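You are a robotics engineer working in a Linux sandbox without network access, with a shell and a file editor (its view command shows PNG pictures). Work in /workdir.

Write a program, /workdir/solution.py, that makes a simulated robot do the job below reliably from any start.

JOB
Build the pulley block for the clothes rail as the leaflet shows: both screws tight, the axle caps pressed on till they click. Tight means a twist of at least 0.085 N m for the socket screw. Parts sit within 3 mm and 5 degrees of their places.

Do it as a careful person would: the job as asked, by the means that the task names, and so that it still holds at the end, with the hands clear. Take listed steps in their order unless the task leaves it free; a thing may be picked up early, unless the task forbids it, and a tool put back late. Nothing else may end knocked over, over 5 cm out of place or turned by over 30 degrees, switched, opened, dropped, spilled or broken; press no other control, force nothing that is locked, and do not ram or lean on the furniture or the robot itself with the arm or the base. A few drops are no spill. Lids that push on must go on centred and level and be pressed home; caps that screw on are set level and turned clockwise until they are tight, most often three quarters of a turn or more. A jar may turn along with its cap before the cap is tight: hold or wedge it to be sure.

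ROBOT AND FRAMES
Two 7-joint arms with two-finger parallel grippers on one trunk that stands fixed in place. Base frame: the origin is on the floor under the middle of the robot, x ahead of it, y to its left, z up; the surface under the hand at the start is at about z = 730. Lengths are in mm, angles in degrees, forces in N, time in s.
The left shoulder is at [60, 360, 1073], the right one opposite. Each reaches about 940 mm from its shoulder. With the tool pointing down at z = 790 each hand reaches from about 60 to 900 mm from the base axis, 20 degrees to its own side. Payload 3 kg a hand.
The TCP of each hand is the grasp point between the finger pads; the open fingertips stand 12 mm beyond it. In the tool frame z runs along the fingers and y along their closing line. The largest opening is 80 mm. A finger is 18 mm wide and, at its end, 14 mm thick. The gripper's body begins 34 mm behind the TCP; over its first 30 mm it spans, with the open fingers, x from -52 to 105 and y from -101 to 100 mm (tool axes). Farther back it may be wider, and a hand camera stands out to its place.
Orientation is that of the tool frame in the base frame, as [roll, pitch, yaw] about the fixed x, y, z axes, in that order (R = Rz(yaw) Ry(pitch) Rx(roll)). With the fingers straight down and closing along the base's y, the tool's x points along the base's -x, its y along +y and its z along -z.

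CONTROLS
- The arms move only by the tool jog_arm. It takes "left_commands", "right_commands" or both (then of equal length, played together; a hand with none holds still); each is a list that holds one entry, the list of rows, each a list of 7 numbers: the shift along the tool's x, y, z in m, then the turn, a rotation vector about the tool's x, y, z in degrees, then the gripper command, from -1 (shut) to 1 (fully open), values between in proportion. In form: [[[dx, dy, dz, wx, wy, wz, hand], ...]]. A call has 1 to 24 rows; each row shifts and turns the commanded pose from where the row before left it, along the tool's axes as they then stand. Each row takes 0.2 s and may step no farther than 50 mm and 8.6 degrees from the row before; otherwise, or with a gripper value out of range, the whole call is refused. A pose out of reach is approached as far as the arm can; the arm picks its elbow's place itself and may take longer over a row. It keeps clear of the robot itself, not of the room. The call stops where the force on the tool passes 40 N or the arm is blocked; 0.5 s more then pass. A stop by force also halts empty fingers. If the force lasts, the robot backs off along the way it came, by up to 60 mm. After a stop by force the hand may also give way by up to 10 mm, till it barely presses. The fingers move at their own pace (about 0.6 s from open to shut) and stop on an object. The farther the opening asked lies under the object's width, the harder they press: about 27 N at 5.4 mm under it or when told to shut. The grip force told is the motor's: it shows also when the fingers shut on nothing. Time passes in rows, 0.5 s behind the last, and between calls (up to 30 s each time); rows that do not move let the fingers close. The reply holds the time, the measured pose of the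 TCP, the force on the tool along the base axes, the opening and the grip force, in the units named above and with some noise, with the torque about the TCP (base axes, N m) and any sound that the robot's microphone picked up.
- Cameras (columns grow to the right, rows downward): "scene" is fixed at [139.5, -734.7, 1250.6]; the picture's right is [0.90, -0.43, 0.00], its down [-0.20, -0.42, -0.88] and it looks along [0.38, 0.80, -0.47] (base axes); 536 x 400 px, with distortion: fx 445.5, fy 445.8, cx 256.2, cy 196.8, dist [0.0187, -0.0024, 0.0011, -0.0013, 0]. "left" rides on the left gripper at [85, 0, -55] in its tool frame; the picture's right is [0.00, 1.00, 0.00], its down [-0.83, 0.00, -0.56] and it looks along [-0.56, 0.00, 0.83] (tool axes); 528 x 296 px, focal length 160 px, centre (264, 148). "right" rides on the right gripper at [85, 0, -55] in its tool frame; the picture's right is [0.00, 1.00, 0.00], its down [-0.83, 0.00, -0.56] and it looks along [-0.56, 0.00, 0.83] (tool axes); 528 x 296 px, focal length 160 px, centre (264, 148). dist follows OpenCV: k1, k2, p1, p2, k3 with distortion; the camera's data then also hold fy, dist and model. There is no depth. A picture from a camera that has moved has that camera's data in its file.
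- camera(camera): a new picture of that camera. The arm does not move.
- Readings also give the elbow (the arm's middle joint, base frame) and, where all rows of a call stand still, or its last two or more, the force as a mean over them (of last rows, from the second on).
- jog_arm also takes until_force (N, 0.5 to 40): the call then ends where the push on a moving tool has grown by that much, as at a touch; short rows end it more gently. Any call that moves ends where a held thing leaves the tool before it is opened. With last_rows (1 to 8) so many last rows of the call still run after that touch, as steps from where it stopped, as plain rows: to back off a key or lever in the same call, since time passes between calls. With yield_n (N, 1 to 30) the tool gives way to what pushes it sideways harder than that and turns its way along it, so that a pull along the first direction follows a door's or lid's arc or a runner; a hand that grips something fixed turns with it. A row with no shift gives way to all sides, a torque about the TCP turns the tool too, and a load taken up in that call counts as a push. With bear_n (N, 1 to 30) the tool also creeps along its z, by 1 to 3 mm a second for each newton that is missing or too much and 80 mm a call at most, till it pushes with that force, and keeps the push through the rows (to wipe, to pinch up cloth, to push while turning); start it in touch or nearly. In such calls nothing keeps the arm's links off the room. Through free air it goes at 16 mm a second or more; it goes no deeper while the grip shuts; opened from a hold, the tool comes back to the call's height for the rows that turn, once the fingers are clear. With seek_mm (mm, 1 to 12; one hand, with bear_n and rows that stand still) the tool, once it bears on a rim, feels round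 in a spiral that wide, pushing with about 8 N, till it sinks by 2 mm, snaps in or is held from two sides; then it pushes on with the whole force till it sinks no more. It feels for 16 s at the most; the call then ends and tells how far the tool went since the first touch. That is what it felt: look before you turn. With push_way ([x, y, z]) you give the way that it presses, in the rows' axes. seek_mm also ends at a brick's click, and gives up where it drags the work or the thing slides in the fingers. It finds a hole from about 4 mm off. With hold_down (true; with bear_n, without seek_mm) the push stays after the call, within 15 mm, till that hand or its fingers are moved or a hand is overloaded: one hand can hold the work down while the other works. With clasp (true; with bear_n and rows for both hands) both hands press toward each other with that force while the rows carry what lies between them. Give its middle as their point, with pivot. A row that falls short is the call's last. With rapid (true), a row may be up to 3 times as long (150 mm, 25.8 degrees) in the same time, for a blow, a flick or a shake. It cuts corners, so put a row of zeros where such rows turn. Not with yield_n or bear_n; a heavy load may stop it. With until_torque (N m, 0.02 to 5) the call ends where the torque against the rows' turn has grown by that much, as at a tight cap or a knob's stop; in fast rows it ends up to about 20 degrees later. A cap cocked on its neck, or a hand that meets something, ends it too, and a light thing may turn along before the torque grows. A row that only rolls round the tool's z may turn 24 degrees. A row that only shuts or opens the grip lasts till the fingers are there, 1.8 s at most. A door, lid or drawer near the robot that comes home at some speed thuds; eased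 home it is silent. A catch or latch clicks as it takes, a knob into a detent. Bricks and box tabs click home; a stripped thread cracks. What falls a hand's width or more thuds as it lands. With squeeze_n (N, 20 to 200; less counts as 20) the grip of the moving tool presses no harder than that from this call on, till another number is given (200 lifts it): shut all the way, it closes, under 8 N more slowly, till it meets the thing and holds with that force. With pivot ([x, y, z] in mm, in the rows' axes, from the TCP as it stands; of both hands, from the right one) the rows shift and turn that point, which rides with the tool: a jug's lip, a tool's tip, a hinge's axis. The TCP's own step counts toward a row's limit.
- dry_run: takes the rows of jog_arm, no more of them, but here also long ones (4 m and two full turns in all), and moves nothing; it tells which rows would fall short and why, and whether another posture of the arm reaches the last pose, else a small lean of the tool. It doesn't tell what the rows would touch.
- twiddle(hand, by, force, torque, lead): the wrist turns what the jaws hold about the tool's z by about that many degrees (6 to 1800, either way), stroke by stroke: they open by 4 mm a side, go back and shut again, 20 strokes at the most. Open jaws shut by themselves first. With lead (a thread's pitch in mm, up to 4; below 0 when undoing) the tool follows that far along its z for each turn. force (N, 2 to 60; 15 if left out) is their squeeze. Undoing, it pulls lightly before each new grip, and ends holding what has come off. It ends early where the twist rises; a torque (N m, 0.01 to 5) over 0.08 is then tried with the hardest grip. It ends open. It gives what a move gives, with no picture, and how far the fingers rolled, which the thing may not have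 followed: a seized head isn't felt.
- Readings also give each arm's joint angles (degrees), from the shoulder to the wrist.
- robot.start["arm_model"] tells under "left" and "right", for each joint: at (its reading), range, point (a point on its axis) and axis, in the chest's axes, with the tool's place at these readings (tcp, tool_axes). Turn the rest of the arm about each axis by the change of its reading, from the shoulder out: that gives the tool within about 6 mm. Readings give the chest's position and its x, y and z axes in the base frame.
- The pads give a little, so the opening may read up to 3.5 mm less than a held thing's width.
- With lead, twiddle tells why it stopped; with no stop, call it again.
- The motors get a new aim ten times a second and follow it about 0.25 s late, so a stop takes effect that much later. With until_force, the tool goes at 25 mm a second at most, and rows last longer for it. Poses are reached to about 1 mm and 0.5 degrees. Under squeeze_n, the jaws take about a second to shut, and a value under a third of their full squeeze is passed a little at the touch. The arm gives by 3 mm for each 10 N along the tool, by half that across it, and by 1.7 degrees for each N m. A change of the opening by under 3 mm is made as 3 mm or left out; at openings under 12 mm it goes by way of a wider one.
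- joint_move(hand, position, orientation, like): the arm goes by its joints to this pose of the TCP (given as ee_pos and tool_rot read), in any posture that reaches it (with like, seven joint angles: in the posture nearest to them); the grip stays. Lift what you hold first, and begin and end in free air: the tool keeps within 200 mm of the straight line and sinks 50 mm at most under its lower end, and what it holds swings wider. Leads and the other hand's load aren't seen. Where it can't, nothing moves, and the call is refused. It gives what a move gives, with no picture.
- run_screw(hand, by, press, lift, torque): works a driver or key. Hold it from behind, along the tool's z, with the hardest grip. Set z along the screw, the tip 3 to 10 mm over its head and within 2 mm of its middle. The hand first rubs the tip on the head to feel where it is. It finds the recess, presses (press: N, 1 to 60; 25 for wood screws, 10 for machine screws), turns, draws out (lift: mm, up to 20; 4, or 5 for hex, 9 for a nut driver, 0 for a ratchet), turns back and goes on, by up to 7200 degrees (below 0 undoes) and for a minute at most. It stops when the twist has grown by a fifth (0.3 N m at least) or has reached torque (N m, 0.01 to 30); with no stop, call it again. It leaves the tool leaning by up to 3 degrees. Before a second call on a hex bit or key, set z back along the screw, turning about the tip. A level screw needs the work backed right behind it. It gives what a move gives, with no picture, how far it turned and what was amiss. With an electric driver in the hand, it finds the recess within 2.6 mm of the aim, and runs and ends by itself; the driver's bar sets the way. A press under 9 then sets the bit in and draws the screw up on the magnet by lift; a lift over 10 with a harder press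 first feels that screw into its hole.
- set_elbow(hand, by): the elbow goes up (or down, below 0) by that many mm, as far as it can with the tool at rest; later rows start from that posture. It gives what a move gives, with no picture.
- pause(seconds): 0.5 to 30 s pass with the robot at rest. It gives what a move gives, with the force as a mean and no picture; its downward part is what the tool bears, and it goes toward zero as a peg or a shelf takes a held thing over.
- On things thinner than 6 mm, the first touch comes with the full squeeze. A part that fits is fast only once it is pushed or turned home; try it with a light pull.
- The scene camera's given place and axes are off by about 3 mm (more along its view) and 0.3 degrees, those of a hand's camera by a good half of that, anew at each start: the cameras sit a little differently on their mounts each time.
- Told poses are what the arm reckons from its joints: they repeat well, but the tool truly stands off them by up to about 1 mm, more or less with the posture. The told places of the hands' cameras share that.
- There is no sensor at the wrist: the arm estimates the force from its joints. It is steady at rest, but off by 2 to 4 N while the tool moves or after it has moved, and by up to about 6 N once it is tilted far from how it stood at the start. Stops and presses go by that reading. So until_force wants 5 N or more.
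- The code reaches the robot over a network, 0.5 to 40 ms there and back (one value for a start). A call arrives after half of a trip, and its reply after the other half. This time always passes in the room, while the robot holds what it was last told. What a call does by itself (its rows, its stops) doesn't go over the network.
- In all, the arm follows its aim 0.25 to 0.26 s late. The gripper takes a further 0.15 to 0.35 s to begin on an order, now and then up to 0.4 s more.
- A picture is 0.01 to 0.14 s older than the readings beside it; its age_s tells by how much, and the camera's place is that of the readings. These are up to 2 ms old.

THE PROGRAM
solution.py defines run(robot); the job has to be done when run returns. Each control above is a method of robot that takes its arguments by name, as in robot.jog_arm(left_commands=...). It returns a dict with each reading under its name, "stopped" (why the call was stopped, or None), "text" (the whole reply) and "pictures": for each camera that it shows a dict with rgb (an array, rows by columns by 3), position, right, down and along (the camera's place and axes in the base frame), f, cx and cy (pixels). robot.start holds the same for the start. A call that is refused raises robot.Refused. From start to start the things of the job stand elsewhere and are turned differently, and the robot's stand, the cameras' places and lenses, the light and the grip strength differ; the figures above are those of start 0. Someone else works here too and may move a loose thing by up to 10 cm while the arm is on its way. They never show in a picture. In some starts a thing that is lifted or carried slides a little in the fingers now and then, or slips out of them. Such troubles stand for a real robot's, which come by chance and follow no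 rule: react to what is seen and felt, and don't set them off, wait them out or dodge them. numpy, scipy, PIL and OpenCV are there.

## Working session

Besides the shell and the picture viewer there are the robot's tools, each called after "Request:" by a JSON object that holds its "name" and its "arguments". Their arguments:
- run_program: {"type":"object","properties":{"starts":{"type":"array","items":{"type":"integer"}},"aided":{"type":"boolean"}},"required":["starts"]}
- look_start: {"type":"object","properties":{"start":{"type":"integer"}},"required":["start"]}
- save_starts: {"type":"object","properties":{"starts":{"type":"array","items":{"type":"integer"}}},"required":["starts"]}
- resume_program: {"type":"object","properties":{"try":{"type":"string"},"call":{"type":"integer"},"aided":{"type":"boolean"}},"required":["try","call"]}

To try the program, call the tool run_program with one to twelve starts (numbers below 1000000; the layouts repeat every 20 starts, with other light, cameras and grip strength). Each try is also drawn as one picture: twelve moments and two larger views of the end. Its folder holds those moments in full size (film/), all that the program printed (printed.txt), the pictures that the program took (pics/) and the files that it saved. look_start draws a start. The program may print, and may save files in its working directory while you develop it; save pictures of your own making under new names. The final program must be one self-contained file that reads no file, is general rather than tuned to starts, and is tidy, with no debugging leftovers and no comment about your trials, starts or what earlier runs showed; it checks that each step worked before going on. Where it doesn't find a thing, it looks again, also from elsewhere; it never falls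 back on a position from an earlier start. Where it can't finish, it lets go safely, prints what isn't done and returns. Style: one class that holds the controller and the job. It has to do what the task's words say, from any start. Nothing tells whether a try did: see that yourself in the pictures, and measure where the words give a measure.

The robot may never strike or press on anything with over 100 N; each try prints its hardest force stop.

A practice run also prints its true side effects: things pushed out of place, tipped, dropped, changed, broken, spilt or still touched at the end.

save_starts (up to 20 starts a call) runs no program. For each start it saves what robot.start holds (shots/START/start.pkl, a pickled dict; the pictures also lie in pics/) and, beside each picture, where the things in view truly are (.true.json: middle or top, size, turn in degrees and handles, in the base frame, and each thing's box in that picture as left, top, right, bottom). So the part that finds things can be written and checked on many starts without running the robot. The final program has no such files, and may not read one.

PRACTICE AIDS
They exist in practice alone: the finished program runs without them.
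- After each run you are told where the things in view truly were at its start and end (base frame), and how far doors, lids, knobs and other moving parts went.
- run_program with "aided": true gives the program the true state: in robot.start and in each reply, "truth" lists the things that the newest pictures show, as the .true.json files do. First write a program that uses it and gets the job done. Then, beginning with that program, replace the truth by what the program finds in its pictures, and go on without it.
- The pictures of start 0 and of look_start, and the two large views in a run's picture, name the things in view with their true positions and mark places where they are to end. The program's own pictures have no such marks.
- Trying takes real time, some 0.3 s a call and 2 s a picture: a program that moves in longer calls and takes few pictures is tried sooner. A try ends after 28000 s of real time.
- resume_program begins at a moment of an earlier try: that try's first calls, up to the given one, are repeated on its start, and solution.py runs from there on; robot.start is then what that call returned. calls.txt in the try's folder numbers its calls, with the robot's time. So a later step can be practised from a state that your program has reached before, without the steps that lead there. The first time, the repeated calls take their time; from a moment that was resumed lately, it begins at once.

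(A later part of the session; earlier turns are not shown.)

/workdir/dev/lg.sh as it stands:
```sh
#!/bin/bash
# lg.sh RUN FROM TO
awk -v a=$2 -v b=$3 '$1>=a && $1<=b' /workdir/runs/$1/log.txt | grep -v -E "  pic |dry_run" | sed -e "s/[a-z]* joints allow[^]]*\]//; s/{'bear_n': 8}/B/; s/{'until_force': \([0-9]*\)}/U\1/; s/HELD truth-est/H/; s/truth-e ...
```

```bash
cd /workdir; grep -h -o "stopped in row[^|]*" runs/029_*/log.txt runs/026_*/log.txt runs/031_*/log.txt | sed 's/[0-9.]\+/N/g' | sort | uniq -c | sort -rn | head; grep -H "force stops\|stops so far: [1-9]" runs/029_*/log.txt | head -5; for d in runs/026_* runs/029_* runs/030_* runs/031_*; do grep -H "stopped in row" $d/log.txt | grep -v "until_force" | cut -c1-260 | head -3; done
```

```text
    277 stopped in row N (right hand): the force on the tool changed by as much as was asked; the commanded pose now 
    262 stopped in row N (right hand): the force on the tool changed by as much as was asked; the commanded pose now l
    178 stopped in row N (left hand): the force on the tool changed by as much as was asked; the commanded pose now l
     38 stopped in row N (right hand): the force on the tool changed by as much as was asked; the comma
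     29 stopped in row N (left hand): the force on the tool changed by as much as was asked; the commanded pose now li
     19 stopped in row N (right hand): the force on the tool changed by as muc
     16 stopped in row N (right hand): the force on the tool changed by as much
      9 stopped in row N (left hand): it sank and bears
      7 stopped in row N (right hand): the held thing left the tool; the commanded pose is now the measured one
      7 stopped in row N (left hand): the held thing left the tool; the commanded pose is now the measured one
runs/026_start169/log.txt: 171  280.3   jog r 23  [ 485.6 -253.9  800.7] [59.5 15.   0.1] F [0.5, -0.1, 0.2] Mz -0.04 w 0.0 HELD truth-est [  0.7  -1.8 -32.2] tilt 0 yaw 49 stopped in row 4 (right hand): the held thing left the tool; the commanded pose is now 
runs/026_start169/log.txt: 223  367.6   jog r 3 {'bear_n': 10, 'seek_mm': 3, 'push_way': [-0.00523596383141958, 1.222980050563649e-16, 0.9999862922474267]} [ 574.7 -168.3  770.6] [90.6 -0.5 -0.5] F [-1.3, 0.6, 0.4] Mz 0.06 w 19.1 HELD truth-est [0.9 0.6 0. ] t
runs/026_start171/log.txt: 278  493.4   jog r 11  [535.   -0.  821.3] [118.3  -4.9   0.2] F [2.0, -0.6, 1.5] Mz -0.02 w 0.0 HELD truth-est [-18.8 -31.2 -57.2] tilt 15 yaw -54 stopped in row 4 (right hand): the held thing left the tool; the commanded pose is no
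runs/026_start173/log.txt: 167  274.4   jog l 3 {'bear_n': 10, 'seek_mm': 3, 'push_way': [0.0017453283658983086, -0.00174532570761188, 0.9999969538288952]} [476.1  21.9 769.4] [-74.7  -0.4   0.3] F [-0.7, 1.8, -0.1] Mz -0.02 w 38.9 HELD truth-est [-1.1  1.7  0
runs/026_start175/log.txt: 196  313.5   jog l 3 {'bear_n': 10, 'seek_mm': 3, 'push_way': [0.00523596383141958, -0.0017453044413689243, 0.9999847691815925]} [ 474.9 -115.3  770.4] [-89.9  -1.   -0. ] F [-0.7, -1.9, 0.7] Mz 0.02 w 19.1 HELD truth-est [0.6 1.1 0.
runs/026_start176/log.txt: 228  387.6   jog l 3 {'bear_n': 10, 'seek_mm': 3, 'push_way': [0.008726535498373933, 0.003490518501913699, 0.9999558309539393]} [ 476.2 -113.3  769.1] [-89.9  -1.3   0.3] F [0.9, -1.4, 1.0] Mz -0.02 w 19.0 HELD truth-est [0.5 0.7 1.8
runs/026_start177/log.txt: 182  303.5   jog r 3 {'bear_n': 10, 'seek_mm': 3, 'push_way': [-0.003490651415223732, 0.005235931932136362, 0.9999801999887297]} [475.1 -78.9 769.2] [76.  -0.8  0. ] F [0.3, -0.8, 0.2] Mz -0.05 w 39.1 HELD truth-est [-0.2  2.4  0.6] 
runs/026_start178/log.txt:  78  143.4   jog l 11  [537.3 117.2 813.8] [-75.1   0.2  -0. ] F [0.7, -0.6, -0.2] Mz -0.1 w 0.0 HELD truth-est [-17.3  42.8 -33.5] tilt 0 yaw -86 stopped in row 5 (left hand): the held thing left the tool; the commanded pose is now 
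runs/026_start178/log.txt: 219  371.9   jog l 3 {'bear_n': 10, 'seek_mm': 3, 'push_way': [0.0017453283658983095, 0.00349064609865885, 0.9999923845803574]} [576.5  24.6 770.2] [-75.1   0.1   0.1] F [-0.3, -0.4, -0.1] Mz 0.05 w 38.7 HELD truth-est [-0.9  0.2 -0.
runs/026_start179/log.txt: 140  231.3   jog l 2  [561.  348.8 798.3] [-89.5  -7.2   0.2] F [-0.1, -0.7, -1.3] Mz -0.15 w 39.0 HELD truth-est [  2.    3.9 -45.3] tilt 19 yaw 9 stopped in row 2 (left hand): the held thing left the tool; the commanded pose is now
runs/026_start179/log.txt: 240  426.7   jog l 3 {'bear_n': 10, 'seek_mm': 3, 'push_way': [-0.0017453283658983088, -0.0017453257076118804, 0.9999969538288952]} [473.5 117.4 772.2] [-89.7  -0.3   0.1] F [1.7, 0.1, 0.4] Mz -0.1 w 30.0 HELD truth-est [ 0.4 -0.2 -0
runs/026_start179/log.txt: 267  464.8   jog l 3 {'bear_n': 10, 'seek_mm': 3, 'push_way': [0.0017453283658983088, -0.005235955856592883, 0.9999847691815927]} [475.1 -17.9 770.8] [-89.4   0.1   0. ] F [0.2, 0.6, 1.1] Mz -0.16 w 19.1 HELD truth-est [0.9 1.1 1.5] 
runs/029_start204/log.txt: 175  290.8   jog l 3 {'bear_n': 10, 'seek_mm': 3, 'push_way': [-0.0, -1.2246467991473535e-16, 1.0]} [573.6 -75.5 770.9] [-59.5  -0.8   0.7] F [2.0, 0.2, -0.2] Mz 0.0 w 48.5 HELD truth-est [-0.4 -0.3 -0.5] tilt 1 yaw -115 the left too
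runs/029_start204/log.txt: 212  346.0   jog r 24  [521.7 -56.1 803.6] [149.8  -0.1   0.2] F [-1.7, -0.3, 0.7] Mz -0.07 w 0.0 HELD truth-est [ -4.3  -3.3 -39.2] tilt 0 yaw -28 stopped in row 12 (right hand): the held thing left the tool; the commanded pose is n
runs/029_start204/log.txt: 266  433.6   jog l 3 {'bear_n': 10, 'seek_mm': 3, 'push_way': [0.0034906514152237326, -0.0034906301489806817, 0.9999878153526973]} [ 573.2 -165.9  769.8] [-89.4  -2.    1.1] F [3.0, -0.5, 1.2] Mz -0.06 w 18.9 HELD truth-est [-1.3  1.
runs/029_start205/log.txt: 236  385.9   jog l 3 {'bear_n': 10, 'seek_mm': 3, 'push_way': [0.0017453283658983088, -1.222980050563649e-16, 0.9999984769132877]} [626.  -16.4 770. ] [-89.5  -0.3  -0.2] F [1.0, 1.2, -0.2] Mz 0.12 w 18.8 HELD truth-est [0.6 0.3 0.8]
runs/029_start206/log.txt: 200  325.2   jog l 3 {'bear_n': 10, 'seek_mm': 3, 'push_way': [-0.0017453283658983086, -0.00174532570761188, 0.999996953828895]} [523.1  69.2 771.3] [-90.2   0.2  -0.1] F [-0.2, -0.9, 1.2] Mz -0.18 w 30.0 HELD truth-est [0.1 0.5 0.1]
runs/029_start206/log.txt: 230  372.7   jog r 3 {'bear_n': 10, 'seek_mm': 3, 'push_way': [-0.001745328365898309, 0.0034906460986588498, 0.9999923845803572]} [523.5 -66.  769.9] [91.6 -0.9 -0.8] F [1.6, 0.9, 2.7] Mz 0.05 w 18.8 HELD truth-est [ 1.1 -2.2  0.7] t
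runs/029_start207/log.txt: 209  348.7   jog r 3 {'bear_n': 10, 'seek_mm': 3, 'push_way': [-0.2554457579357906, 0.0016874242849453103, 0.9668219160486032]} [ 522.5 -118.7  773.2] [76.  14.8 -0.7] F [2.4, -0.9, 0.3] Mz 0.04 w 18.9 HELD truth-est [-0.1  0.   1.3]
runs/029_start207/log.txt: 226  367.3   jog r 2  [623.4 -50.9 792.9] [90.2  0.1  0.2] F [0.0, -1.2, 1.3] Mz 0.08 w 41.6 HELD truth-est [  0.6  -0.3 -31.9] tilt 0 yaw -90 stopped in row 2 (right hand): the held thing left the tool; the commanded pose is now the
runs/029_start207/log.txt: 429  782.9   jog r 3 {'bear_n': 10, 'seek_mm': 3, 'push_way': [0.001745328365898309, -1.2240642527361345e-16, 0.9999984769132877]} [525.7 -78.6 797.4] [75.3 -0.7  0. ] F [0.1, 1.2, 2.6] Mz 0.09 w 18.4 HELD truth-est [0.5 0.2 0.7] til
runs/029_start208/log.txt: 210  343.2   jog r 3 {'bear_n': 10, 'seek_mm': 3, 'push_way': [-0.001745328365898309, -1.222980050563649e-16, 0.9999984769132877]} [525.9 -60.9 771.4] [91.4  0.1  0.6] F [-1.7, -0.8, 1.5] Mz 0.08 w 19.0 HELD truth-est [ 0.5 -1.9  1.9
runs/029_start209/log.txt:  76  130.2   jog l 1  [495.2  64.6 811.4] [-89.8   0.3   0.2] F [0.4, 1.4, -1.2] Mz 0.1 w 0.0 HELD truth-est [ -0.2   0.3 -28. ] tilt 0 yaw -102 stopped in row 1 (left hand): the held thing left the tool; the commanded pose is now th
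runs/029_start209/log.txt: 172  271.7   jog l 18  [582.3 -55.5 815.9] [-75.8  -0.1   0.1] F [0.9, 0.9, -1.8] Mz 0.14 w 2.6 HELD truth-est [ 12.7  55.5 -51. ] tilt 20 yaw -64 stopped in row 15 (left hand): the held thing left the tool; the commanded pose is now
runs/029_start209/log.txt: 208  348.5   jog l 16  [541.5 -15.2 795. ] [-44.8   4.6  -5.7] F [-0.8, 0.4, -1.9] Mz 0.3 w 0.0 HELD truth-est [ 20.2  19.5 -30.8] tilt 19 yaw -48 stopped in row 6 (left hand): the held thing left the tool; the commanded pose is now 
runs/029_start211/log.txt: 206  331.5   jog r 3 {'bear_n': 10, 'seek_mm': 3, 'push_way': [0.0017453283658983082, -0.006981249664896891, 0.9999741076557993]} [576.1 -65.8 768.2] [90.2  0.2  0.3] F [1.1, -1.2, 0.6] Mz -0.02 w 19.4 HELD truth-est [ 0.5 -0.1  2.2]
runs/029_start212/log.txt: 240  382.2   jog r 3 {'bear_n': 10, 'seek_mm': 3, 'push_way': [-0.006981260297961553, 0.005235836234674671, 0.99996192328687]} [ 525.8 -119.2  771. ] [90.8 -0.8 -0.3] F [-1.6, -0.4, 0.9] Mz -0.03 w 18.7 HELD truth-est [0.3 1.1 0.6] t
runs/029_start213/log.txt:  95  149.9   jog l 8  [448.6  98.3 817.7] [-75.2  -0.   -0.1] F [-1.5, -0.8, 1.3] Mz -0.11 w 0.0 HELD truth-est [-14.7  23.3 -59.8] tilt 0 yaw 150 stopped in row 4 (left hand): the held thing left the tool; the commanded pose is now 
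runs/029_start213/log.txt: 212  326.4   jog r 3 {'bear_n': 10, 'seek_mm': 3, 'push_way': [1.0842021724855044e-19, -0.001745328365898323, 0.9999984769132877]} [475.5 -14.1 770.1] [90.4  0.4 -0.3] F [-0.8, -2.0, 2.6] Mz -0.05 w 18.8 HELD truth-est [ 1.3 -1.9  0.
runs/029_start214/log.txt: 177  264.8   jog l 15  [417.8  46.6 802.6] [-57.6  -0.3   0. ] F [-0.2, 1.9, 0.9] Mz 0.19 w 0.0 HELD truth-est [-22.1 -11.4 -39. ] tilt 0 yaw -45 stopped in row 7 (left hand): the held thing left the tool; the commanded pose is now t
runs/029_start214/log.txt: 205  312.4   jog l 3 {'bear_n': 10, 'seek_mm': 3, 'push_way': [-0.012217000835247169, 0.001745198111449752, 0.999923846687408]} [474.1  68.6 771.8] [-89.6  -0.5   0.3] F [0.6, 2.4, 0.1] Mz 0.18 w 29.8 HELD truth-est [0.9 1.4 0. ] til
runs/029_start214/log.txt: 260  385.5   jog r 3 {'bear_n': 10, 'seek_mm': 3, 'push_way': [-0.0034906514152237326, -1.222980050563649e-16, 0.9999939076577903]} [475.9  -3.9 780.7] [91.  -0.3  0.1] F [-2.6, 0.5, 0.0] Mz -0.08 w 51.5 HELD truth-est [-0.1  0.7  0.
runs/029_start215/log.txt: 157  245.2   jog l 3 {'bear_n': 10, 'seek_mm': 3, 'push_way': [-0.0, 0.0017453283658983227, 0.9999984769132877]} [475.2 -74.8 768.9] [-75.4  -0.5   0. ] F [-0.3, 0.0, -0.9] Mz 0.04 w 39.3 HELD truth-est [ 0.9 -1.5 -0.7] tilt 0 yaw 15
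runs/029_start215/log.txt: 199  310.9   jog l 3 {'bear_n': 10, 'seek_mm': 3, 'push_way': [-0.0017453283658983092, 0.0034906460986588498, 0.9999923845803574]} [ 476.  -116.3  770.2] [-90.3  -0.3  -0.6] F [-1.9, -1.1, -0.4] Mz 0.04 w 19.1 HELD truth-est [ 0.2 -0
runs/030_start216/log.txt: 198  309.6   jog l 3 {'bear_n': 10, 'seek_mm': 3, 'push_way': [-0.001745328365898309, -1.2262326570811055e-16, 0.9999984769132877]} [473.3  20.4 773.4] [-89.4   0.1   0.5] F [1.4, -1.1, -1.0] Mz 0.1 w 29.8 HELD truth-est [-1.6  1.8  
runs/030_start216/log.txt: 233  360.7   jog l 3 {'bear_n': 10, 'seek_mm': 3, 'push_way': [-0.0017453283658983086, 0.0017453257076118797, 0.9999969538288952]} [473.3  21.9 775.6] [-89.7   0.2   0.3] F [2.7, -2.4, 0.2] Mz 0.1 w 29.8 HELD truth-est [-1.1 -0.4  0.
runs/030_start216/log.txt: 474  804.7   jog r 2  [372.2   5.9 791.7] [6.8 0.1 0. ] F [0.3, 1.6, 0.3] Mz -0.06 w 0.0 HELD truth-est [  0.7   0.8 -32. ] tilt 90 yaw 98 stopped in row 2 (right hand): the held thing left the tool; the commanded pose is now the mea
runs/030_start217/log.txt: 204  322.0   jog r 3 {'bear_n': 10, 'seek_mm': 3, 'push_way': [-0.001745328365898309, -0.0034906460986588498, 0.9999923845803572]} [473.5  18.2 775. ] [88.9 -0.3 -0.6] F [1.0, 0.5, 1.2] Mz -0.19 w 30.0 HELD truth-est [-0.2 -0.  -2.7]
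runs/030_start217/log.txt: 282  447.4   jog r 3 {'bear_n': 10, 'seek_mm': 3, 'push_way': [-0.0, 1.224646799147353e-16, 1.0]} [ 473.7 -117.4  770.7] [90.5 -1.1 -0.2] F [1.3, 0.4, 0.1] Mz -0.14 w 18.9 HELD truth-est [ 0.3 -0.3  0.6] tilt 180 yaw -164 the right t
runs/030_start218/log.txt: 381  692.9   jog r 22  [574.8 120.2 797.7] [-22.5  -0.   -0. ] F [2.0, 1.2, 0.0] Mz -0.13 w 19.7  stops so far: 1, the hardest at 40 N | stopped in row 14 (right hand): the force on the tool passed its limit 
runs/030_start218/log.txt: 389  724.0   jog r 22  [574.3 120.5 797.8] [-9.  -0.   0.1] F [-0.5, 0.8, 1.7] Mz -0.08 w 19.7  stops so far: 2, the hardest at 40 N | stopped in row 15 (right hand): the force on the tool passed its limit 
runs/030_start218/log.txt: 414  824.0   jog r 22  [574.7 121.5 797.7] [-29.7  -0.2   0.1] F [-0.5, 1.6, -1.5] Mz 0.02 w 19.7  stops so far: 3, the hardest at 40 N | stopped in row 12 (right hand): the force on the tool passed its limit 
runs/030_start219/log.txt: 234  354.9   jog l 3 {'bear_n': 10, 'seek_mm': 3, 'push_way': [-0.0069812602979615525, -0.0017452858334771918, 0.9999741076557991]} [476.3 -14.1 773.5] [-89.4   0.5  -0.4] F [2.4, -1.1, 1.3] Mz 0.02 w 18.8 HELD truth-est [ 1.5 -0.2  
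runs/030_start220/log.txt: 252  393.3   jog r 3 {'bear_n': 10, 'seek_mm': 3, 'push_way': [-0.0034906514152237326, 0.006981217765734895, 0.9999695385116512]} [473.8 -63.5 771.4] [89.5 -0.7 -1. ] F [-0.7, 1.8, 1.1] Mz -0.15 w 18.9 HELD truth-est [ 0.7 -3.2  1.9]
runs/030_start221/log.txt: 270  432.5   jog l 3 {'bear_n': 10, 'seek_mm': 3, 'push_way': [0.0017453283658983086, -0.0017453257076118797, 0.9999969538288951]} [474.2  66.9 771.7] [-89.8  -0.6   0.4] F [-0.5, -0.4, 0.1] Mz -0.13 w 29.9 HELD truth-est [-0.2  2.7 
runs/030_start222/log.txt: 352  636.8   jog r 2  [ 539.7 -303.6  913.9] [67.4  0.2  0.1] F [-0.8, 1.6, 0.5] Mz -0.12 w 0.0 HELD truth-est [  0.6  -2.9 -54.3] tilt 3 yaw -90 stopped in row 2 (right hand): the held thing left the tool; the commanded pose is now 
runs/030_start223/log.txt:  49   94.8   jog l 8  [451.4 208.6 812.8] [-75.    0.1  -0.1] F [1.0, 0.7, -0.5] Mz -0.07 w 0.0  stopped in row 1 (left hand): the held thing left the tool; the commanded pose is now the measured one
runs/030_start223/log.txt: 430  693.4   jog l 2  [416.9 144.6 763. ] [-65.5  12.9   2.8] F [-1.0, -0.6, 0.2] Mz -0.1 w 0.0  stops so far: 1, the hardest at 40 N | stopped in row 1 (left hand): the force on the tool passed its limit at
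runs/030_start223/log.txt: 459  741.5   jog l 2  [422.  144.9 762. ] [-44.1  -8.8   6.2] F [0.6, 0.8, 1.3] Mz -0.03 w 0.0  stops so far: 2, the hardest at 40 N | stopped in row 1 (left hand): the force on the tool passed its limit at
runs/030_start224/log.txt: 249  412.9   jog l 15  [591.9 136.1 787.2] [-100.3    0.3   -0.2] F [1.3, 0.2, -0.7] Mz 0.16 w 0.0 HELD truth-est [  5.1  69.5 -36.1] tilt 18 yaw -94 stopped in row 4 (left hand): the held thing left the tool; the commanded pose is n
runs/030_start224/log.txt: 322  535.4   jog l 3 {'bear_n': 10, 'seek_mm': 3, 'push_way': [0.0017453283658983088, -0.00349064609865885, 0.9999923845803571]} [ 575.5 -126.4  769.8] [-75.   -0.2  -0.1] F [0.1, -0.8, 0.3] Mz 0.13 w 39.0 HELD truth-est [ 0.1 -1.4 -
runs/030_start226/log.txt: 226  358.7   jog l 3 {'bear_n': 10, 'seek_mm': 3, 'push_way': [-0.0069812602979615525, 1.227316859253591e-16, 0.9999756307053951]} [523.7  69.9 771.6] [-90.6   0.2   0. ] F [0.9, 1.2, -0.1] Mz -0.02 w 29.9 HELD truth-est [-0.2  1.1 -
runs/030_start227/log.txt: 276  438.9   jog l 3 {'bear_n': 10, 'seek_mm': 3, 'push_way': [0.2571327931546963, 0.0033732820289212317, 0.966370191827551]} [526.  -78.5 773.1] [-90.2 -15.6   0. ] F [-0.2, -1.3, 1.3] Mz 0.23 w 38.9 HELD truth-est [-0.7 -1.7  0.1] 
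runs/030_start227/log.txt: 293  462.7   jog l 13  [426.6 224.7 795.9] [20.4  0.2  0.3] F [2.5, -1.7, 1.2] Mz 0.09 w 3.2  stopped in row 6 (left hand): the held thing left the tool; the commanded pose is now the measured one
runs/030_start227/log.txt: 321  514.0   jog l 3 {'bear_n': 10, 'seek_mm': 3, 'push_way': [0.012217000835247169, 0.0017451981114497512, 0.9999238466874083]} [523.7  18.  772.3] [-89.7  -0.6   0.8] F [1.0, -1.9, 0.9] Mz 0.14 w 29.9 HELD truth-est [-0.8 -0.4  0.9
runs/031_start229/log.txt: 246  409.8   jog l 3 {'bear_n': 10, 'seek_mm': 3, 'push_way': [0.005235963831419579, 0.0017453044413689243, 0.9999847691815926]} [ 573.7 -126.8  770.2] [-74.6  -0.1   0.7] F [1.7, 0.4, 2.4] Mz 0.07 w 38.9 HELD truth-est [-0.1  0.7 -0
runs/031_start229/log.txt: 320  514.2   jog r 7  [616.1 -99.1 813.1] [89.8 -0.2  0.1] F [0.4, 0.4, -0.5] Mz 0.16 w 0.0 HELD truth-est [ 43.9  -1.2 -52.3] tilt 0 yaw -90 stopped in row 3 (right hand): the held thing left the tool; the commanded pose is now the 
runs/031_start232/log.txt: 208  337.3   jog r 3 {'bear_n': 10, 'seek_mm': 3, 'push_way': [0.001745328365898309, 1.22514845490862e-16, 0.9999984769132877]} [ 524.5 -115.2  770.4] [89.6  0.4 -0.2] F [0.8, -0.5, 1.8] Mz 0.12 w 18.9 HELD truth-est [-1.4 -1.   0.9]
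runs/031_start233/log.txt: 218  337.4   jog r 3 {'bear_n': 10, 'seek_mm': 3, 'push_way': [-1.0842021724855044e-19, 0.001745328365898323, 0.9999984769132877]} [476.5 -13.  770.2] [90.5  0.3  0.2] F [0.3, -1.9, 0.2] Mz -0.04 w 19.5 HELD truth-est [ 0.1 -1.5  2.8
runs/031_start234/log.txt: 200  310.6   jog l 3 {'bear_n': 10, 'seek_mm': 3, 'push_way': [-0.003490651415223733, 0.0034906301489806813, 0.9999878153526974]} [475.2  68.1 772.5] [-89.4  -0.1  -0.3] F [-2.5, 3.0, 1.6] Mz 0.0 w 29.9 HELD truth-est [-0.4  1.5  0. 
runs/031_start234/log.txt: 570  957.7   jog r 1  [ 541.7 -253.3  894.6] [22.5 -0.8  0.5] F [-0.6, 0.1, 0.1] Mz -0.15 w 0.0 HELD truth-est [14.8  3.3 -3.2] tilt 15 yaw 56 stopped in row 1 (right hand): the held thing left the tool; the commanded pose is now the
runs/031_start235/log.txt: 182  295.9   jog l 3 {'bear_n': 10, 'seek_mm': 3, 'push_way': [-0.00523596383141958, -0.0034906035662377187, 0.9999801999887297]} [475.5  19.4 772.5] [-89.4  -0.4   0.3] F [-1.1, 2.8, -0.1] Mz 0.15 w 29.8 HELD truth-est [-0.7  0.8 -0
runs/031_start235/log.txt: 209  336.3   jog l 3 {'bear_n': 10, 'seek_mm': 3, 'push_way': [-0.003490651415223732, 0.0017453177327606498, 0.9999923845803574]} [ 476.7 -118.8  771.1] [-90.   -0.1  -0.6] F [-1.6, -0.6, -0.2] Mz 0.14 w 18.9 HELD truth-est [-1.1  1.
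runs/031_start236/log.txt: 249  392.6   jog l 3 {'bear_n': 10, 'seek_mm': 3, 'push_way': [0.003490651415223732, -0.005235931932136362, 0.9999801999887292]} [ 472.9 -115.5  770.3] [-88.3  -0.8   1.3] F [0.5, -0.5, 1.2] Mz 0.08 w 18.9 HELD truth-est [-0.4  1.   
runs/031_start236/log.txt: 467  789.7   jog r 2  [ 539.4 -305.7  912.6] [67.4 -0.2 -0.2] F [0.8, 0.2, -1.8] Mz -0.16 w 0.0 HELD truth-est [  0.7   0.2 -54.1] tilt 1 yaw -90 stopped in row 2 (right hand): the held thing left the tool; the commanded pose is now 
runs/031_start238/log.txt: 446  724.9   jog r 22  [573.8 120.9 795.1] [111.    0.2   0.1] F [-2.8, -0.9, 3.1] Mz 0.02 w 20.5  stops so far: 1, the hardest at 40 N | stopped in row 20 (right hand): the force on the tool passed its limit 
```

```bash
cd /workdir; ls runs/032_start246/pics | tail -12; ls runs/032_start242/pics | tail -30 | tr '\n' ' '
```

```text
448_right.json
448_right.png
456_right.json
456_right.png
458_right.json
458_right.png
461_right.json
461_right.png
466_right.json
466_right.png
472_right.json
472_right.png
489_right.json 489_right.png 495_right.json 495_right.png 501_right.json 501_right.png 503_right.json 503_right.png 506_right.json 506_right.png 508_right.json 508_right.png 510_right.json 510_right.png 515_left.json 515_left.png 517_left.json 517_left.png 519_left.json 519_left.png 523_right.json 523_right.png 525_right.json 525_right.png 528_right.json 528_right.png 533_right.json 533_right.png 539_right.json 539_right.png 
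```

```bash
cd /workdir; diff <(sed -n '/def screw_down/,/def press/p' runs/031_start230/solution.py) <(sed -n '/def screw_down/,/def press/p' dev/p2.py); n=$(grep -n TIGHTEN runs/031_start230/log.txt | head -1 | cut -d: -f2 | awk '{print $1}'); dev/lg.sh 031_start230 $n $((n+200)) 150 | awk '/TIGHTEN/{c++} c>=2' | head -50
```

```text
2c2
<         """Turn the driver in short strokes, steering its tip round on the screw's head till it sinks into the socket."""
---
>         """Turn the driver in short strokes: to and fro on the screw's head till its tip sinks into the socket, then on till tight."""
4d3
<         stroke = hold @ pose(yaw=-12) @ np.linalg.inv(hold)
9c8
<         for count in range(17):
---
>         for count in range(35):
11c10
<             depth = miss[2]
---
>             depth, searching = miss[2], miss[2] < 0.8
14c13
<             if tight or depth > 5.5 or (count > 8 and depth < 0.8):
---
>             if tight or depth > 5.5 or (searching and count > 26) or self.strain(self.tool()) == np.inf:
16,17c15,17
<             steer = np.r_[miss[:2], 0, 0, 0, 0] + hop(count // 2 * (1 + self.attempt % 3))
<             self.move(nudged(self.tool() @ stroke, steer * (depth < 0.8)), rest=3, bear_n=8)
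---
>             stroke = hold @ pose(yaw=12 if searching and 9 <= count < 18 else -12) @ np.linalg.inv(hold)
>             steer = np.r_[miss[:2], 0, 0, 0, 0] + hop(count // 4 * (1 + self.attempt % 3))
>             self.move(nudged(self.tool() @ stroke, steer * searching), rest=3, bear_n=8)
 431 729.2 TIGHTEN right (0, 71, 772.5)
 431 729.2 FIND right hex screwdriver
 432 730.9 r 6 [679.8 -182. 839.9] [73.5 0. 0.2] F [0.5, -0.2, 1.0] w 41.7 
 434 734.0 r 12 [704.8 -216.5 840.2] [-1.8 -0. 0.4] F [-1.4, 0.2, 0.5] w 41.7 
 435 734.0 recognise 2 hex screwdriver [684.7 -143.7 746.4] moved lean 55 share 0.43 merit 2.7 [(62, 0.4), (90, -0.8), (90, -2.7)] T [15.3 -54.3 8.6] 
 435 734.0 TAKE right hex screwdriver 
 435 734.0 ways 0 []
 435 734.0 SWEEP right hex screwdriver
 436 740.6 r 11 [680.7 -118.1 816.6] [62.3 17.9 -0.1] F [0.0, -0.6, -1.1] w 0.0 
 437 743.5 r 12 U7 [680.7 -118.3 772.6] [62.3 17.9 -0.1] F [-0.6, -0.2, 0.4] w 0.0 
 438 747.9 r 19 U10 [700.3 -189.7 772.7] [62.3 17.8 -0.1] F [-0.5, 0.7, -0.6] w 0.0 
 438 747.9 FIND right hex screwdriver
 439 748.9 r 2 [700.2 -189.3 817.9] [62.3 17.8 -0.1] F [1.0, -0.8, -1.1] w 0.0 
 440 750.4 r 5 [718.9 -195.3 853.3] [57. 0.3 0.3] F [-0.4, -0.2, -0.2] w 0.0 
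 442 753.4 r 12 [676.8 -198.4 852.9] [131.7 0.2 0.1] F [-0.5, -0.5, -0.8] w 0.0 
 443 753.4 recognise 2 hex screwdriver [714. -257.9 756. ] moved lean 90 share 0.54 merit 6.8 [(101, 5.5), (90, 5.2), (90, 4.9)] T [-1. -0.1 -1. ] til
 443 753.4 TAKE right hex screwdriver 
 443 753.4 ways 0 []
 443 753.4 TAKE right hex screwdriver 
 445 760.4 r 5 [690.6 -216. 791.7] [119. -0. -0.1] F [0.4, -1.2, -0.6] w 37.0 
 446 760.4 confirm 1 hex screwdriver [715.2 -260.8 756.5] moved [1.3 -2.8 0.5] lean 90 share 0.57 merit 6.0 T [-2.2 2.8 -1.5] tilt 90 yaw 29
 446 760.4 confirm 3 hex screwdriver [714.7 -259.7 757.1] moved [0.8 -1.7 1.1] lean 90 share 0.54 merit 8.7 T [-1.7 1.7 -2.1] tilt 90 yaw 29
 447 761.3 r 1 [691.9 -217.7 791.3] [119. -0. -0.1] F [-0.9, -0.6, -1.0] w 37.0 
 448 763.4 r 8 U7 [692. -217.7 760.8] [119. -0. -0.1] F [-0.2, -1.0, 0.7] w 37.0 
 449 764.8 r 2 [692. -217.7 760.9] [119. -0. -0.1] F [-0.3, -1.0, 0.5] w 25.2 
 449 764.8 ways 18 ('cost 6', ([118.9, 0. , 0. ]), ([-23.1, -0. , 0. ]), 'lean 90')
 449 764.8 SET_DOWN right 
 450 765.7 r 2 [692.1 -217.5 791.2] [119. -0. 0.] F [-0.5, -0.6, -2.0] w 25.2 H [-1.2 1.2 -0.3] tilt 90 yaw 28 
 451 771.1 r 24 [527.2 -187.7 791.9] [-19.9 -0.2 0.2] F [1.2, -0.5, -0.8] w 25.2 H [1.6 0.5 -0.9] tilt 90 yaw -110 
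 452 772.2 r 3 [524.3 -187.1 791.7] [-23.1 -0.2 0.2] F [0.9, -0.9, -0.7] w 25.2 H [1.6 0.4 -0.7] tilt 90 yaw -114 
 453 775.2 r 11 U6 [524.4 -186.8 760.6] [-23.1 -0.1 -0.3] F [-1.3, -1.6, 3.2] w 25.2 H [1.5 0.1 -0.6] tilt 90 yaw -114 
 454 776.5 r 2 [524. -187.7 759.7] [-23.1 -0.1 -0.2] F [0.2, -0.3, 0.9] w 35.3 
 454 776.5 FIND right hex screwdriver
 455 777.6 r 2 [524.2 -187.5 791.2] [-23.1 -0.1 -0.2] F [-0.8, 0.6, -1.7] w 35.3 
 456 779.8 r 8 [539.8 -166.5 845.6] [21.8 0.1 0. ] F [-0.8, -2.2, -0.3] w 35.3 
 458 782.8 r 12 [502.9 -144.6 845.5] [96.9 -0.1 0.1] F [-0.7, -0.4, 0.8] w 35.3 
 459 782.8 recognise 2 hex screwdriver [481.7 -170.4 765.7] moved lean 99 share 0.53 merit 6.2 [(81, 6.2), (90, 4.2), (90, 4.1)] T [0.3 2.4 -10.7] til
 459 782.8 TAKE right hex screwdriver 
 461 792.1 r 18 [525.6 -187.7 800.7] [-21.4 -0.9 -0.3] F [-1.1, -0.5, 0.9] w 38.4 
 462 792.1 confirm 1 hex screwdriver [481.3 -167.7 765.6] moved [-0.8 1.7 -0.1] lean 99 share 0.47 merit 3.6 T [0.7 -0.3 -10.6] tilt 90 yaw -114
 462 792.1 confirm 3 hex screwdriver [481.3 -170.2 765.6] moved [-0.4 0.3 -0. ] lean 99 share 0.46 merit 5.9 T [0.7 2.2 -10.6] tilt 90 yaw -114
 463 794.9 r 10 U7 [525.6 -187.9 763.5] [-21.4 -0.9 -0.3] F [-0.1, -1.0, 1.4] w 38.4 
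 464 796.2 r 2 [525.6 -187.9 763.6] [-21.4 -0.8 -0.3] F [0.0, -1.1, 1.5] w 25.5 
 464 796.2 ways 18 ('cost 6', ([-21.3, -1. , -0.4]), ([156.9, -10. , 0. ]), 'lean 90')
 464 796.2 SET_DOWN right 
 465 797.1 r 2 [525.4 -188.2 795.5] [-21.4 -0.9 -0.3] F [0.0, -0.6, -2.6] w 25.2 H [-0. 0.8 -10.5] tilt 90 yaw -112 
 466 802.5 r 24 [498. -177.1 793.6] [116.7 -7.8 0.1] F [0.3, -0.8, -1.6] w 25.2 H [-1.4 0.6 -10.8] tilt 83 yaw 29 
 467 804.8 r 9 [490.2 -173.4 792.6] [157.1 -9.8 -0.1] F [-0.2, -1.2, -2.1] w 25.2 H [-1.9 0.9 -10.2] tilt 81 yaw 70 
 468 807.4 r 11 U6 [489.8 -173.9 769.3] [157. -9.8 -0.1] F [-0.8, -1.1, -0.3] w 25.2 H [-1.5 0.4 -8.9] tilt 83 yaw 69 STOP
 469 808.8 r 2 [489.7 -173.7 769.8] [157. -9.8 -0.1] F [-0.9, -1.0, -0.9] w 35.3 
```

```bash
cd /workdir/dev; cat t_rodplan.py; cat p_shapes.py | sed -n 1,74p; cat p_bench.py | head -42
```

```text
from mock import *
import io,contextlib
Ls=layouts(); tot=[]
for k in range(int(sys.argv[1]),int(sys.argv[2])):
  for body,seat in (AXLE,STACK[0][1]),(SCREW,SCREW_SEATS[0]),(DRIVER,DRIVER_HOME):
    m=Mock(Ls[k%20],0,k); b=attach(m); ev=[]
    b.prepare()
    if body is not AXLE:   # put the block together at once
        used=[]
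        for bd,st in STACK+[(UPPER_CHEEK,COVER_SEAT)]:
            i=next(i for i,o in enumerate(m.obj) if o.body is bd and i not in used); used.append(i); old=m.obj[i].place; m.obj[i].place=m.F@pose(st)
            t=min((t for t in b.things if t.body is bd and t.goal is None),key=lambda t:np.linalg.norm(t.place[:3,3]-old[:3,3])); t.place=m.obj[i].place; t.near=t.place[:3,3]; t.seat=t.goal=st
    o=next(o for o in m.obj if o.body is body); t=next(t for t in b.things if t.body is body)
    f=m.rng.random(); p=carry(m.F,np.array(t.home)*f+np.array(seat if body is not DRIVER else (0,0,800))*(1-f)); o.place=pose(p+m.rng.normal(0,25,3),m.rng.random()*360,{AXLE.name:90,SCREW.name:87,DRIVER.name:90}[body.name]); o.place=raised(o.place,-clearance(m.ter(o),body.rims,o.place))
    t.place=t.seat=None; t.near=carry(o.place,body.middle); t.goal=seat
    for n in 'set_down','sweep':
        def w(*a,f=getattr(b,n),n=n): ev.append(n[:2]); return f(*a)
        setattr(b,n,w)
    tk=b.take
    def take(th,ways,v):
        r=tk(th,ways,v)
        if r and lean_of(ways[0].target)<5 and lean_of(b.held.origin)>45:
            T=ways[0].tool; ev.append('%d/%.0f/%.2f'%(len(ways),tool_angles(b.hand,T)[1],T[:2,2]@(T[:2,3]-SHOULDERS[b.hand])/reach_to(b.hand,T[:3,3])))
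        return r
    b.take=take
    with contextlib.redirect_stdout(io.StringIO()): ok=b.persist('x',b.fit,body,seat)
    print(k,body.name[:6],ok,b.attempt,*ev,flush=True); tot.append(ev.count('se'))
print(np.mean(tot))
def attitudes(leans, step=20, turn=360):
    return [pose(yaw=yaw, pitch=lean) for lean in leans for yaw in (range(0, turn, step) if lean % 180 else [0])]


def part(name, colour, solids, holes, **facts):
    """A thing that the robot handles.

    rests and leans: how it may lie on level and on uneven ground; grip: the height on its axis at which
    it is held; width: what the fingers span there; spins: the yaws of the hand on it; turns: the yaws in
    which it fits; stands: whether it keeps upright by itself; two_ended: whether either end may be up;
    tip: the radius and the height of a thin end; pocketed: whether its seat is a pocket;
    clear and sure: the share of its edges that a picture has to show in a seat and elsewhere;
    play: how far from its seat it may seem to be.
    """
    usual = dict(middle=(0, 0, 0), round=True, spins=range(0, 360, 15), turns=range(0, 360, 15), stands=True, two_ended=False, tip=None,
                 pocketed=False, clear=0.35, sure=0.42, play=3.5)
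    return shape(solids, holes, name=name, colour=colour, **{**usual, **facts})


def sheave(name, colour, radius):
    return part(name, colour, [disc(radius, (5.7, 7.5)), disc(radius, (-7.5, -5.7)), disc(radius - 6, (-5.7, 5.7))],
                [disc(8.2, (-7.5, 7.5))], rests=attitudes([0]) + attitudes([90], 15, 180), leans=attitudes([15, 30, 48], 30),
                grip=1.5, width=2 * radius, two_ended=True)


PLATE = slab((-26, 26), (-87, 91), (-6, 6), 14)
AXLE_HOLES = [disc(5.2, (-6, 6), y=25), disc(5.2, (-6, 6), y=-25)]
LOWER_CHEEK = part('lower cheek', 'black', [PLATE],
                   AXLE_HOLES + [disc(3, (-6, 2), y=71), disc(3, (-6, 2), y=-65), disc(10.5, (2, 6), y=-65),
                                 slab((-15.3, 15.3), (55.3, 87.5), (2, 6))], spacing=2, round=False)
UPPER_CHEEK = part('upper cheek', 'wood', [PLATE], AXLE_HOLES + [disc(3.3, (-6, 6), y=71), disc(3.3, (-6, 6), y=-65)],
                   rests=[pose(yaw=yaw) for yaw in range(-88, 89, 4)],
                   leans=[pose((0, 0, 0), yaw, *tilt) for yaw in range(-48, 49, 6) for size in (12, 30, -12, -30) for tilt in ((size, 0), (0, size))]
                   + [pose(yaw=yaw, pitch=pitch) for yaw in range(-12, 13, 6) for pitch in (48, 66, -48, -66)],
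                   spacing=2, round=False, grip=-2, width=52, spins=(90, 270), turns=[0], sure=0.35)
AXLE = part('axle', 'steel', [disc(5, (-22, 22)), disc(4, (-23, 23))], [], rests=attitudes([0, 90], 10, 180), leans=attitudes([40, 55, 72], 15),
            grip=10, width=10, stands=False, two_ended=True, play=2.5)
SCREW = part('socket screw', 'steel', [disc(3, (-23, 17)), disc(5, (17, 23))], [disc(2.6, (19, 23))],
             rests=attitudes([0, 87, 180], 10), leans=attitudes([40, 55, 70, 105, 120, 135], 15), grip=19.3, width=10, stands=False,
             tip=(3, -22), clear=0.33, play=4.5)
BUSH = part('flanged bush', 'yellow', [disc(12, (-8.75, -6.75)), disc(8, (-6.75, 8.75))], [disc(5.2, (-8.75, 8.75))],
            rests=attitudes([0, 104, 180]), leans=attitudes([20, 40, 75, 140], 30), grip=2.25, width=16)
LARGE_SHEAVE = sheave('large sheave', 'white', 25)
SMALL_SHEAVE = sheave('small sheave', 'red', 20)
SPACER = part('spacer', 'blue', [disc(9.8, (-11, 11))], [disc(3.3, (-11, 11))], rests=attitudes([0]) + attitudes([90], 15, 180),
              leans=attitudes([25, 60], 30), grip=5, width=19.6, two_ended=True, pocketed=True, play=2.5)
CAP = part('axle cap', 'black', [disc(9.3, (-6.5, 4.5)), disc(8, (4.5, 6.5))], [disc(5, (-6.5, 3))],
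           rests=attitudes([0, 90, 180]), leans=attitudes([30, 60, 120, 150], 30), grip=2, width=18.6, sure=0.5)
EYE = part('hanging eye', 'blue', [slab((-15, 15), (-15, 15), (-11, 11)), disc(15, (-3.5, 3.5), y=32.5)],
           [disc(3.3, (-11, 11)), disc(8, (-3.5, 3.5), y=32.5)],
           rests=[pose(yaw=yaw, pitch=pitch) for yaw in range(0, 360, 15) for pitch in (0, 90)],
           leans=[pose(yaw=yaw, roll=roll) for yaw in range(0, 360, 15) for roll in (-17, 20)],
           middle=(0, 11, 0), round=False, grip=6, width=30, spins=range(0, 360, 90), turns=[0], pocketed=True, play=2.5)
DRIVER = part('hex screwdriver', 'yellow', [disc(13.2, (-26.5, 35)), disc(10.8, (35, 40)), disc(2.2, (-98, -26.5))], [],
              rests=attitudes([90], 10), leans=attitudes([60, 74, 103, 114], 10), grip=10, width=27, spins=np.arange(22.5, 360, 45),
              stands=False, tip=(2.4, -96.3), play=8)
DRIVER_TIP = (0, 0, -98)

# The bench's frame has its origin on the floor under the middle between the lower cheek's axle holes.
FIXTURES = Record(solids=np.array(
    [slab((-215, 155), (-289, 291), (TABLE, BOARD)),
     slab((-39, 39), (-45, 46), (BOARD, 748)), slab((-9, 9), (-96, 100), (BOARD, 748)), slab((82, 114), (-72, 75), (BOARD, 752)),
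     slab((-95, -10), (153, 179), (BOARD, 762)), slab((-45, 35), (-177, -151), (BOARD, 762)), slab((50, 80), (-269, -239), (BOARD, 790))]
    + [slab((178 + (z - TABLE) / 2, 330), (-340, 340), (z, z + 5)) for z in range(TABLE, 995, 5)]))
CHEEKS = [(LOWER_CHEEK, (0, 0, 748)), (UPPER_CHEEK, (98, 0, 758))]
DRIVER_HOME = (65, -254, 844)
RACKED = [(AXLE, (-25, 166, 769)), (AXLE, (-80, 166, 769)), (SCREW, (-30, -164, 769)), (SCREW, (20, -164, 769)), (DRIVER, DRIVER_HOME)]
LOOSE = [EYE, LARGE_SHEAVE, SMALL_SHEAVE, SPACER, BUSH, BUSH, CAP, CAP]
STACK = [(AXLE, (0, 25, 769)), (AXLE, (0, -25, 769)), (BUSH, (0, 25, 762.75)), (BUSH, (0, -25, 762.75)),
         (LARGE_SHEAVE, (0, 25, 763.5)), (SMALL_SHEAVE, (0, -25, 763.5)), (EYE, (0, 71, 761)), (SPACER, (0, -65, 761))]
COVER_SEAT = (0, 0, 778)
SCREW_SEATS = [(0, 71, 772.5), (0, -65, 772.5)]
CAP_SEATS = [(0, 25, 792), (0, -25, 792)]
TIGHT_HEAD = 790
def match_bench(view):
    """The bench's frame, from the dark and the light cheek side by side in a picture; None if they are not in it."""
    xs, ys = np.meshgrid(np.arange(250, 900, 2.0), np.arange(-450, 450, 2.0), indexing='ij')
    area = np.stack([xs, ys, 0 * xs + 759], -1)
    spots = pixels(view, carry(np.linalg.inv(view.camera), area))
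    plan, clear = np.log(sample(view.image.mean(2), spots) + 6), sample(view.clear, spots) > 0.99
    plan[~clear] = np.median(plan[clear])
    plan -= cv2.blur(plan, (41, 41))
    window, yaws, scores = grid(110, 2).reshape(111, 111, 3), range(-45, 46, 3), []
    for yaw in yaws:
        local = carry(pose(yaw=-yaw), window) + [49, 0, 0]
        masks = [np.float32(distance(body, local - [*home[:2], 0]) < 0) for body, home in CHEEKS]
        dark, light = (cv2.filter2D(np.clip(plan, -0.3, 0.3), -1, mask / mask.sum()) for mask in masks)
        scores.append(light - dark)
    scores = np.array(scores)
    for _ in range(4):
        turn, row, column = np.unravel_index(np.argmax(scores), scores.shape)
        scores[:, np.linalg.norm(area - area[row, column], axis=2) < 40] = -1
        frame = pose([*area[row, column, :2], 0], yaws[turn]) @ pose((-49, 0, 0))
        frame = nudged(frame, fit_edges([(view, body) for body, _ in CHEEKS],
                                        lambda change: [np.linalg.inv(view.camera) @ nudged(frame, change) @ pose(home) for _, home in CHEEKS],
                                        [5, 5, 0, 0, 0, 3], (3, 2, 1)))
        match_bench.score = min(edge_support([view], body, frame @ pose(home))[0][0] for body, home in CHEEKS); match_bench.n = _  # DEV
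        if all(edge_support([view], body, frame @ pose(home))[0][0] > 0.48 for body, home in CHEEKS):
            return frame
    return None


def fit_mount(views, frame):
    """How a camera is off its told pose, and the bench's frame, from pictures of the cheeks."""
    def poses(values):
        return [nudged(frame, [*values[6:8], 0, 0, 0, values[8]]) @ pose(CHEEKS[0][1]),
                nudged(frame, [*values[9:12], 0, 0, values[12]]) @ pose(CHEEKS[1][1])]

    def relative(values):
        return [np.linalg.inv(view.told @ nudged(np.eye(4), values[:6])) @ place for view in views for place in poses(values)]

    values = fit_edges([(view, body) for view in views for body, _ in CHEEKS], relative,
                       [2, 2, 2, 0.2, 0.2, 0.2, 3, 3, 1, 3, 3, 0.1, 1], (6, 4, 3, 2, 1, 0.7, 0.7))
    return nudged(np.eye(4), values[:6]), raised(poses(values)[0], -CHEEKS[0][1][2])
```

```bash
cd /workdir/dev; cat p_hand.py; grep -n "^class\|^def " p1.py | tr '\n' ' '
```

```text
SIDES = {'left': 1, 'right': -1}
SHOULDERS = {'left': (60, 360), 'right': (60, -360)}
DOWN = np.diag([-1.0, 1, -1, 1])
CAMERA_IN_HAND = (85, 0, -55)
FLANGE_IN_HAND = (0, 0, -207)
FINGERTIP = 12


def tool_pose(position, yaw=0, pitch=0, roll=0):
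    """The pose of a hand. Without turns it points down with its camera toward the robot; pitch raises the camera."""
    return pose(position, yaw, pitch, roll) @ DOWN


def raised(place, height):
    return nudged(place, [0, 0, height, 0, 0, 0])


def hop(count):
    """A small step aside for a repeated try; the steps fill a growing disc."""
    return 0.65 * count ** 0.5 * np.array([np.cos(2.4 * count), np.sin(2.4 * count), 0, 0, 0, 0])


def reach_to(hand, point):
    return np.hypot(*(point[:2] - SHOULDERS[hand]))


def easy_yaw(hand, point):
    """The yaw at a point that leaves the wrist in the middle of its range."""
    return heading_of(point[:2] - SHOULDERS[hand]) - 45 * SIDES[hand]


def tool_angles(hand, tool):
    """Yaw, pitch and roll of a hand, the yaw counted on through the wrist's range."""
    axes = tool @ DOWN
    yaw, pitch, roll = np.degrees(np.arctan2([axes[1, 0], -axes[2, 0], axes[2, 1]], [axes[0, 0], np.hypot(*axes[:2, 0]), axes[2, 2]]))
    easy = easy_yaw(hand, tool[:3, 3])
    return np.array([easy + (yaw - easy + 180) % 360 - 180, pitch, roll])


def box_points(x, y, z, spacing):
    axes = [np.linspace(low, high, int(np.ceil((high - low) / spacing)) + 1) for low, high in (x, y, z)]
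    points = np.stack(np.meshgrid(*axes), -1).reshape(-1, 3)
    return points[((points == points.min(0)) | (points == points.max(0))).any(1)]


GRIPPER = np.vstack([box_points((-25, 25), (-104, 104), (-110, -32), 9), box_points((-54, -20), (-27, 27), (-82, -42), 8),
                     box_points((20, 108), (-20, 20), (-102, -46), 8), box_points((-36, 36), (-94, 94), (-152, -106), 12),
                     *(outline(disc(radius, (z, z)), 12)[0] for radius, z in
                       [(48, -98), (48, -125), (48, -150), (48, -175), (110, -190), (110, -230), (110, -270)])])


def hand_points(shut, opened):
    """Points all over a hand whose fingers travel between two openings."""
    finger = np.vstack([box_points((-9, 9), (shut / 2, opened / 2 + 14), (-10, 12), 4),
                        box_points((-11, 11), (shut / 2, opened / 2 + 26), (-34, -10), 6)])
    return np.vstack([GRIPPER, finger, finger * [1, -1, 1]])


def clearance(terrain, points, place):
    """How far the points of something at a pose are above the terrain."""
    points = carry(place, points)
    return (points[:, 2] - heights_at(terrain, points)).min()


def widened(terrain, margin):
    return cv2.dilate(terrain, np.ones((2 * margin + 1, 2 * margin + 1)))


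def room_on(free):
    """For each cell of a terrain, how far it is from the nearest one that is not free."""
    return distance_transform_edt(free[::4, ::4]).repeat(4, 0).repeat(4, 1) * 4
15:def pose(position=(0, 0, 0), yaw=0, pitch=0, roll=0): 22:def carry(matrix, points): 26:def nudged(matrix, change): 34:def offset(start, end): 40:def slab(x, y, z, radius=0): 45:def disc(radius, z, x=0, y=0): 49:def prism_distance(prisms, points, longer=0): 58:def distance(body, points): 66:def outline(prism, spacing): 81:def shape(solids, holes=(), spacing=1.5, **facts): 93:def visible_edges(body, to_camera): 118:def pixels(view, points): 123:def sample(image, spots): 131:def heights_at(terrain, points): 137:def prism_corners(prism): 142:def stamp(terrain, body, place): 153:def hide(mask, view, points): 159:def hide_body(mask, view, body, place, margin): 164:def drawn_edges(view, body, to_camera, terrain=None): 180:def ramp(values, low, high): 184:def colour_maps(view, board_colour): 203:def edge_support(views, body, place, shifts=np.zeros((1, 3)), reach=1.0, terrain=None): 222:def fit_edges(pairs, relative, spread, widths=(2.0, 1.0, 0.7), terrain=None): 258:def lean_of(place): 263:def heading_of(way): 267:def grid(span, step): 272:def settle_on_edges(views, body, place, spread, terrain): 284:def confirm(views, body, place, terrain, span=3): 291:def sits_at(views, fit, place, play, terrain): 298:def slid_along(views, body, place): 306:def recognise(views, body, near, terrain, span, axis=None): 336:def fit_held(view, body, tool, hold): 347:def fit_tip(view, body, tool, hold, slack): 373:def news_in(view, earlier): 384:def favour_news(view, earlier): 390:def count_near(places, points): 395:def trace_rod(views, earlier, near, doubted, terrain, chance): 418:def colour_peaks(views, body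, area, known, count): 440:def best_views(views, point): 448:def hand_view(shot, tool, width, mount, board_colour): 464:def colour_of(views, points): 
```

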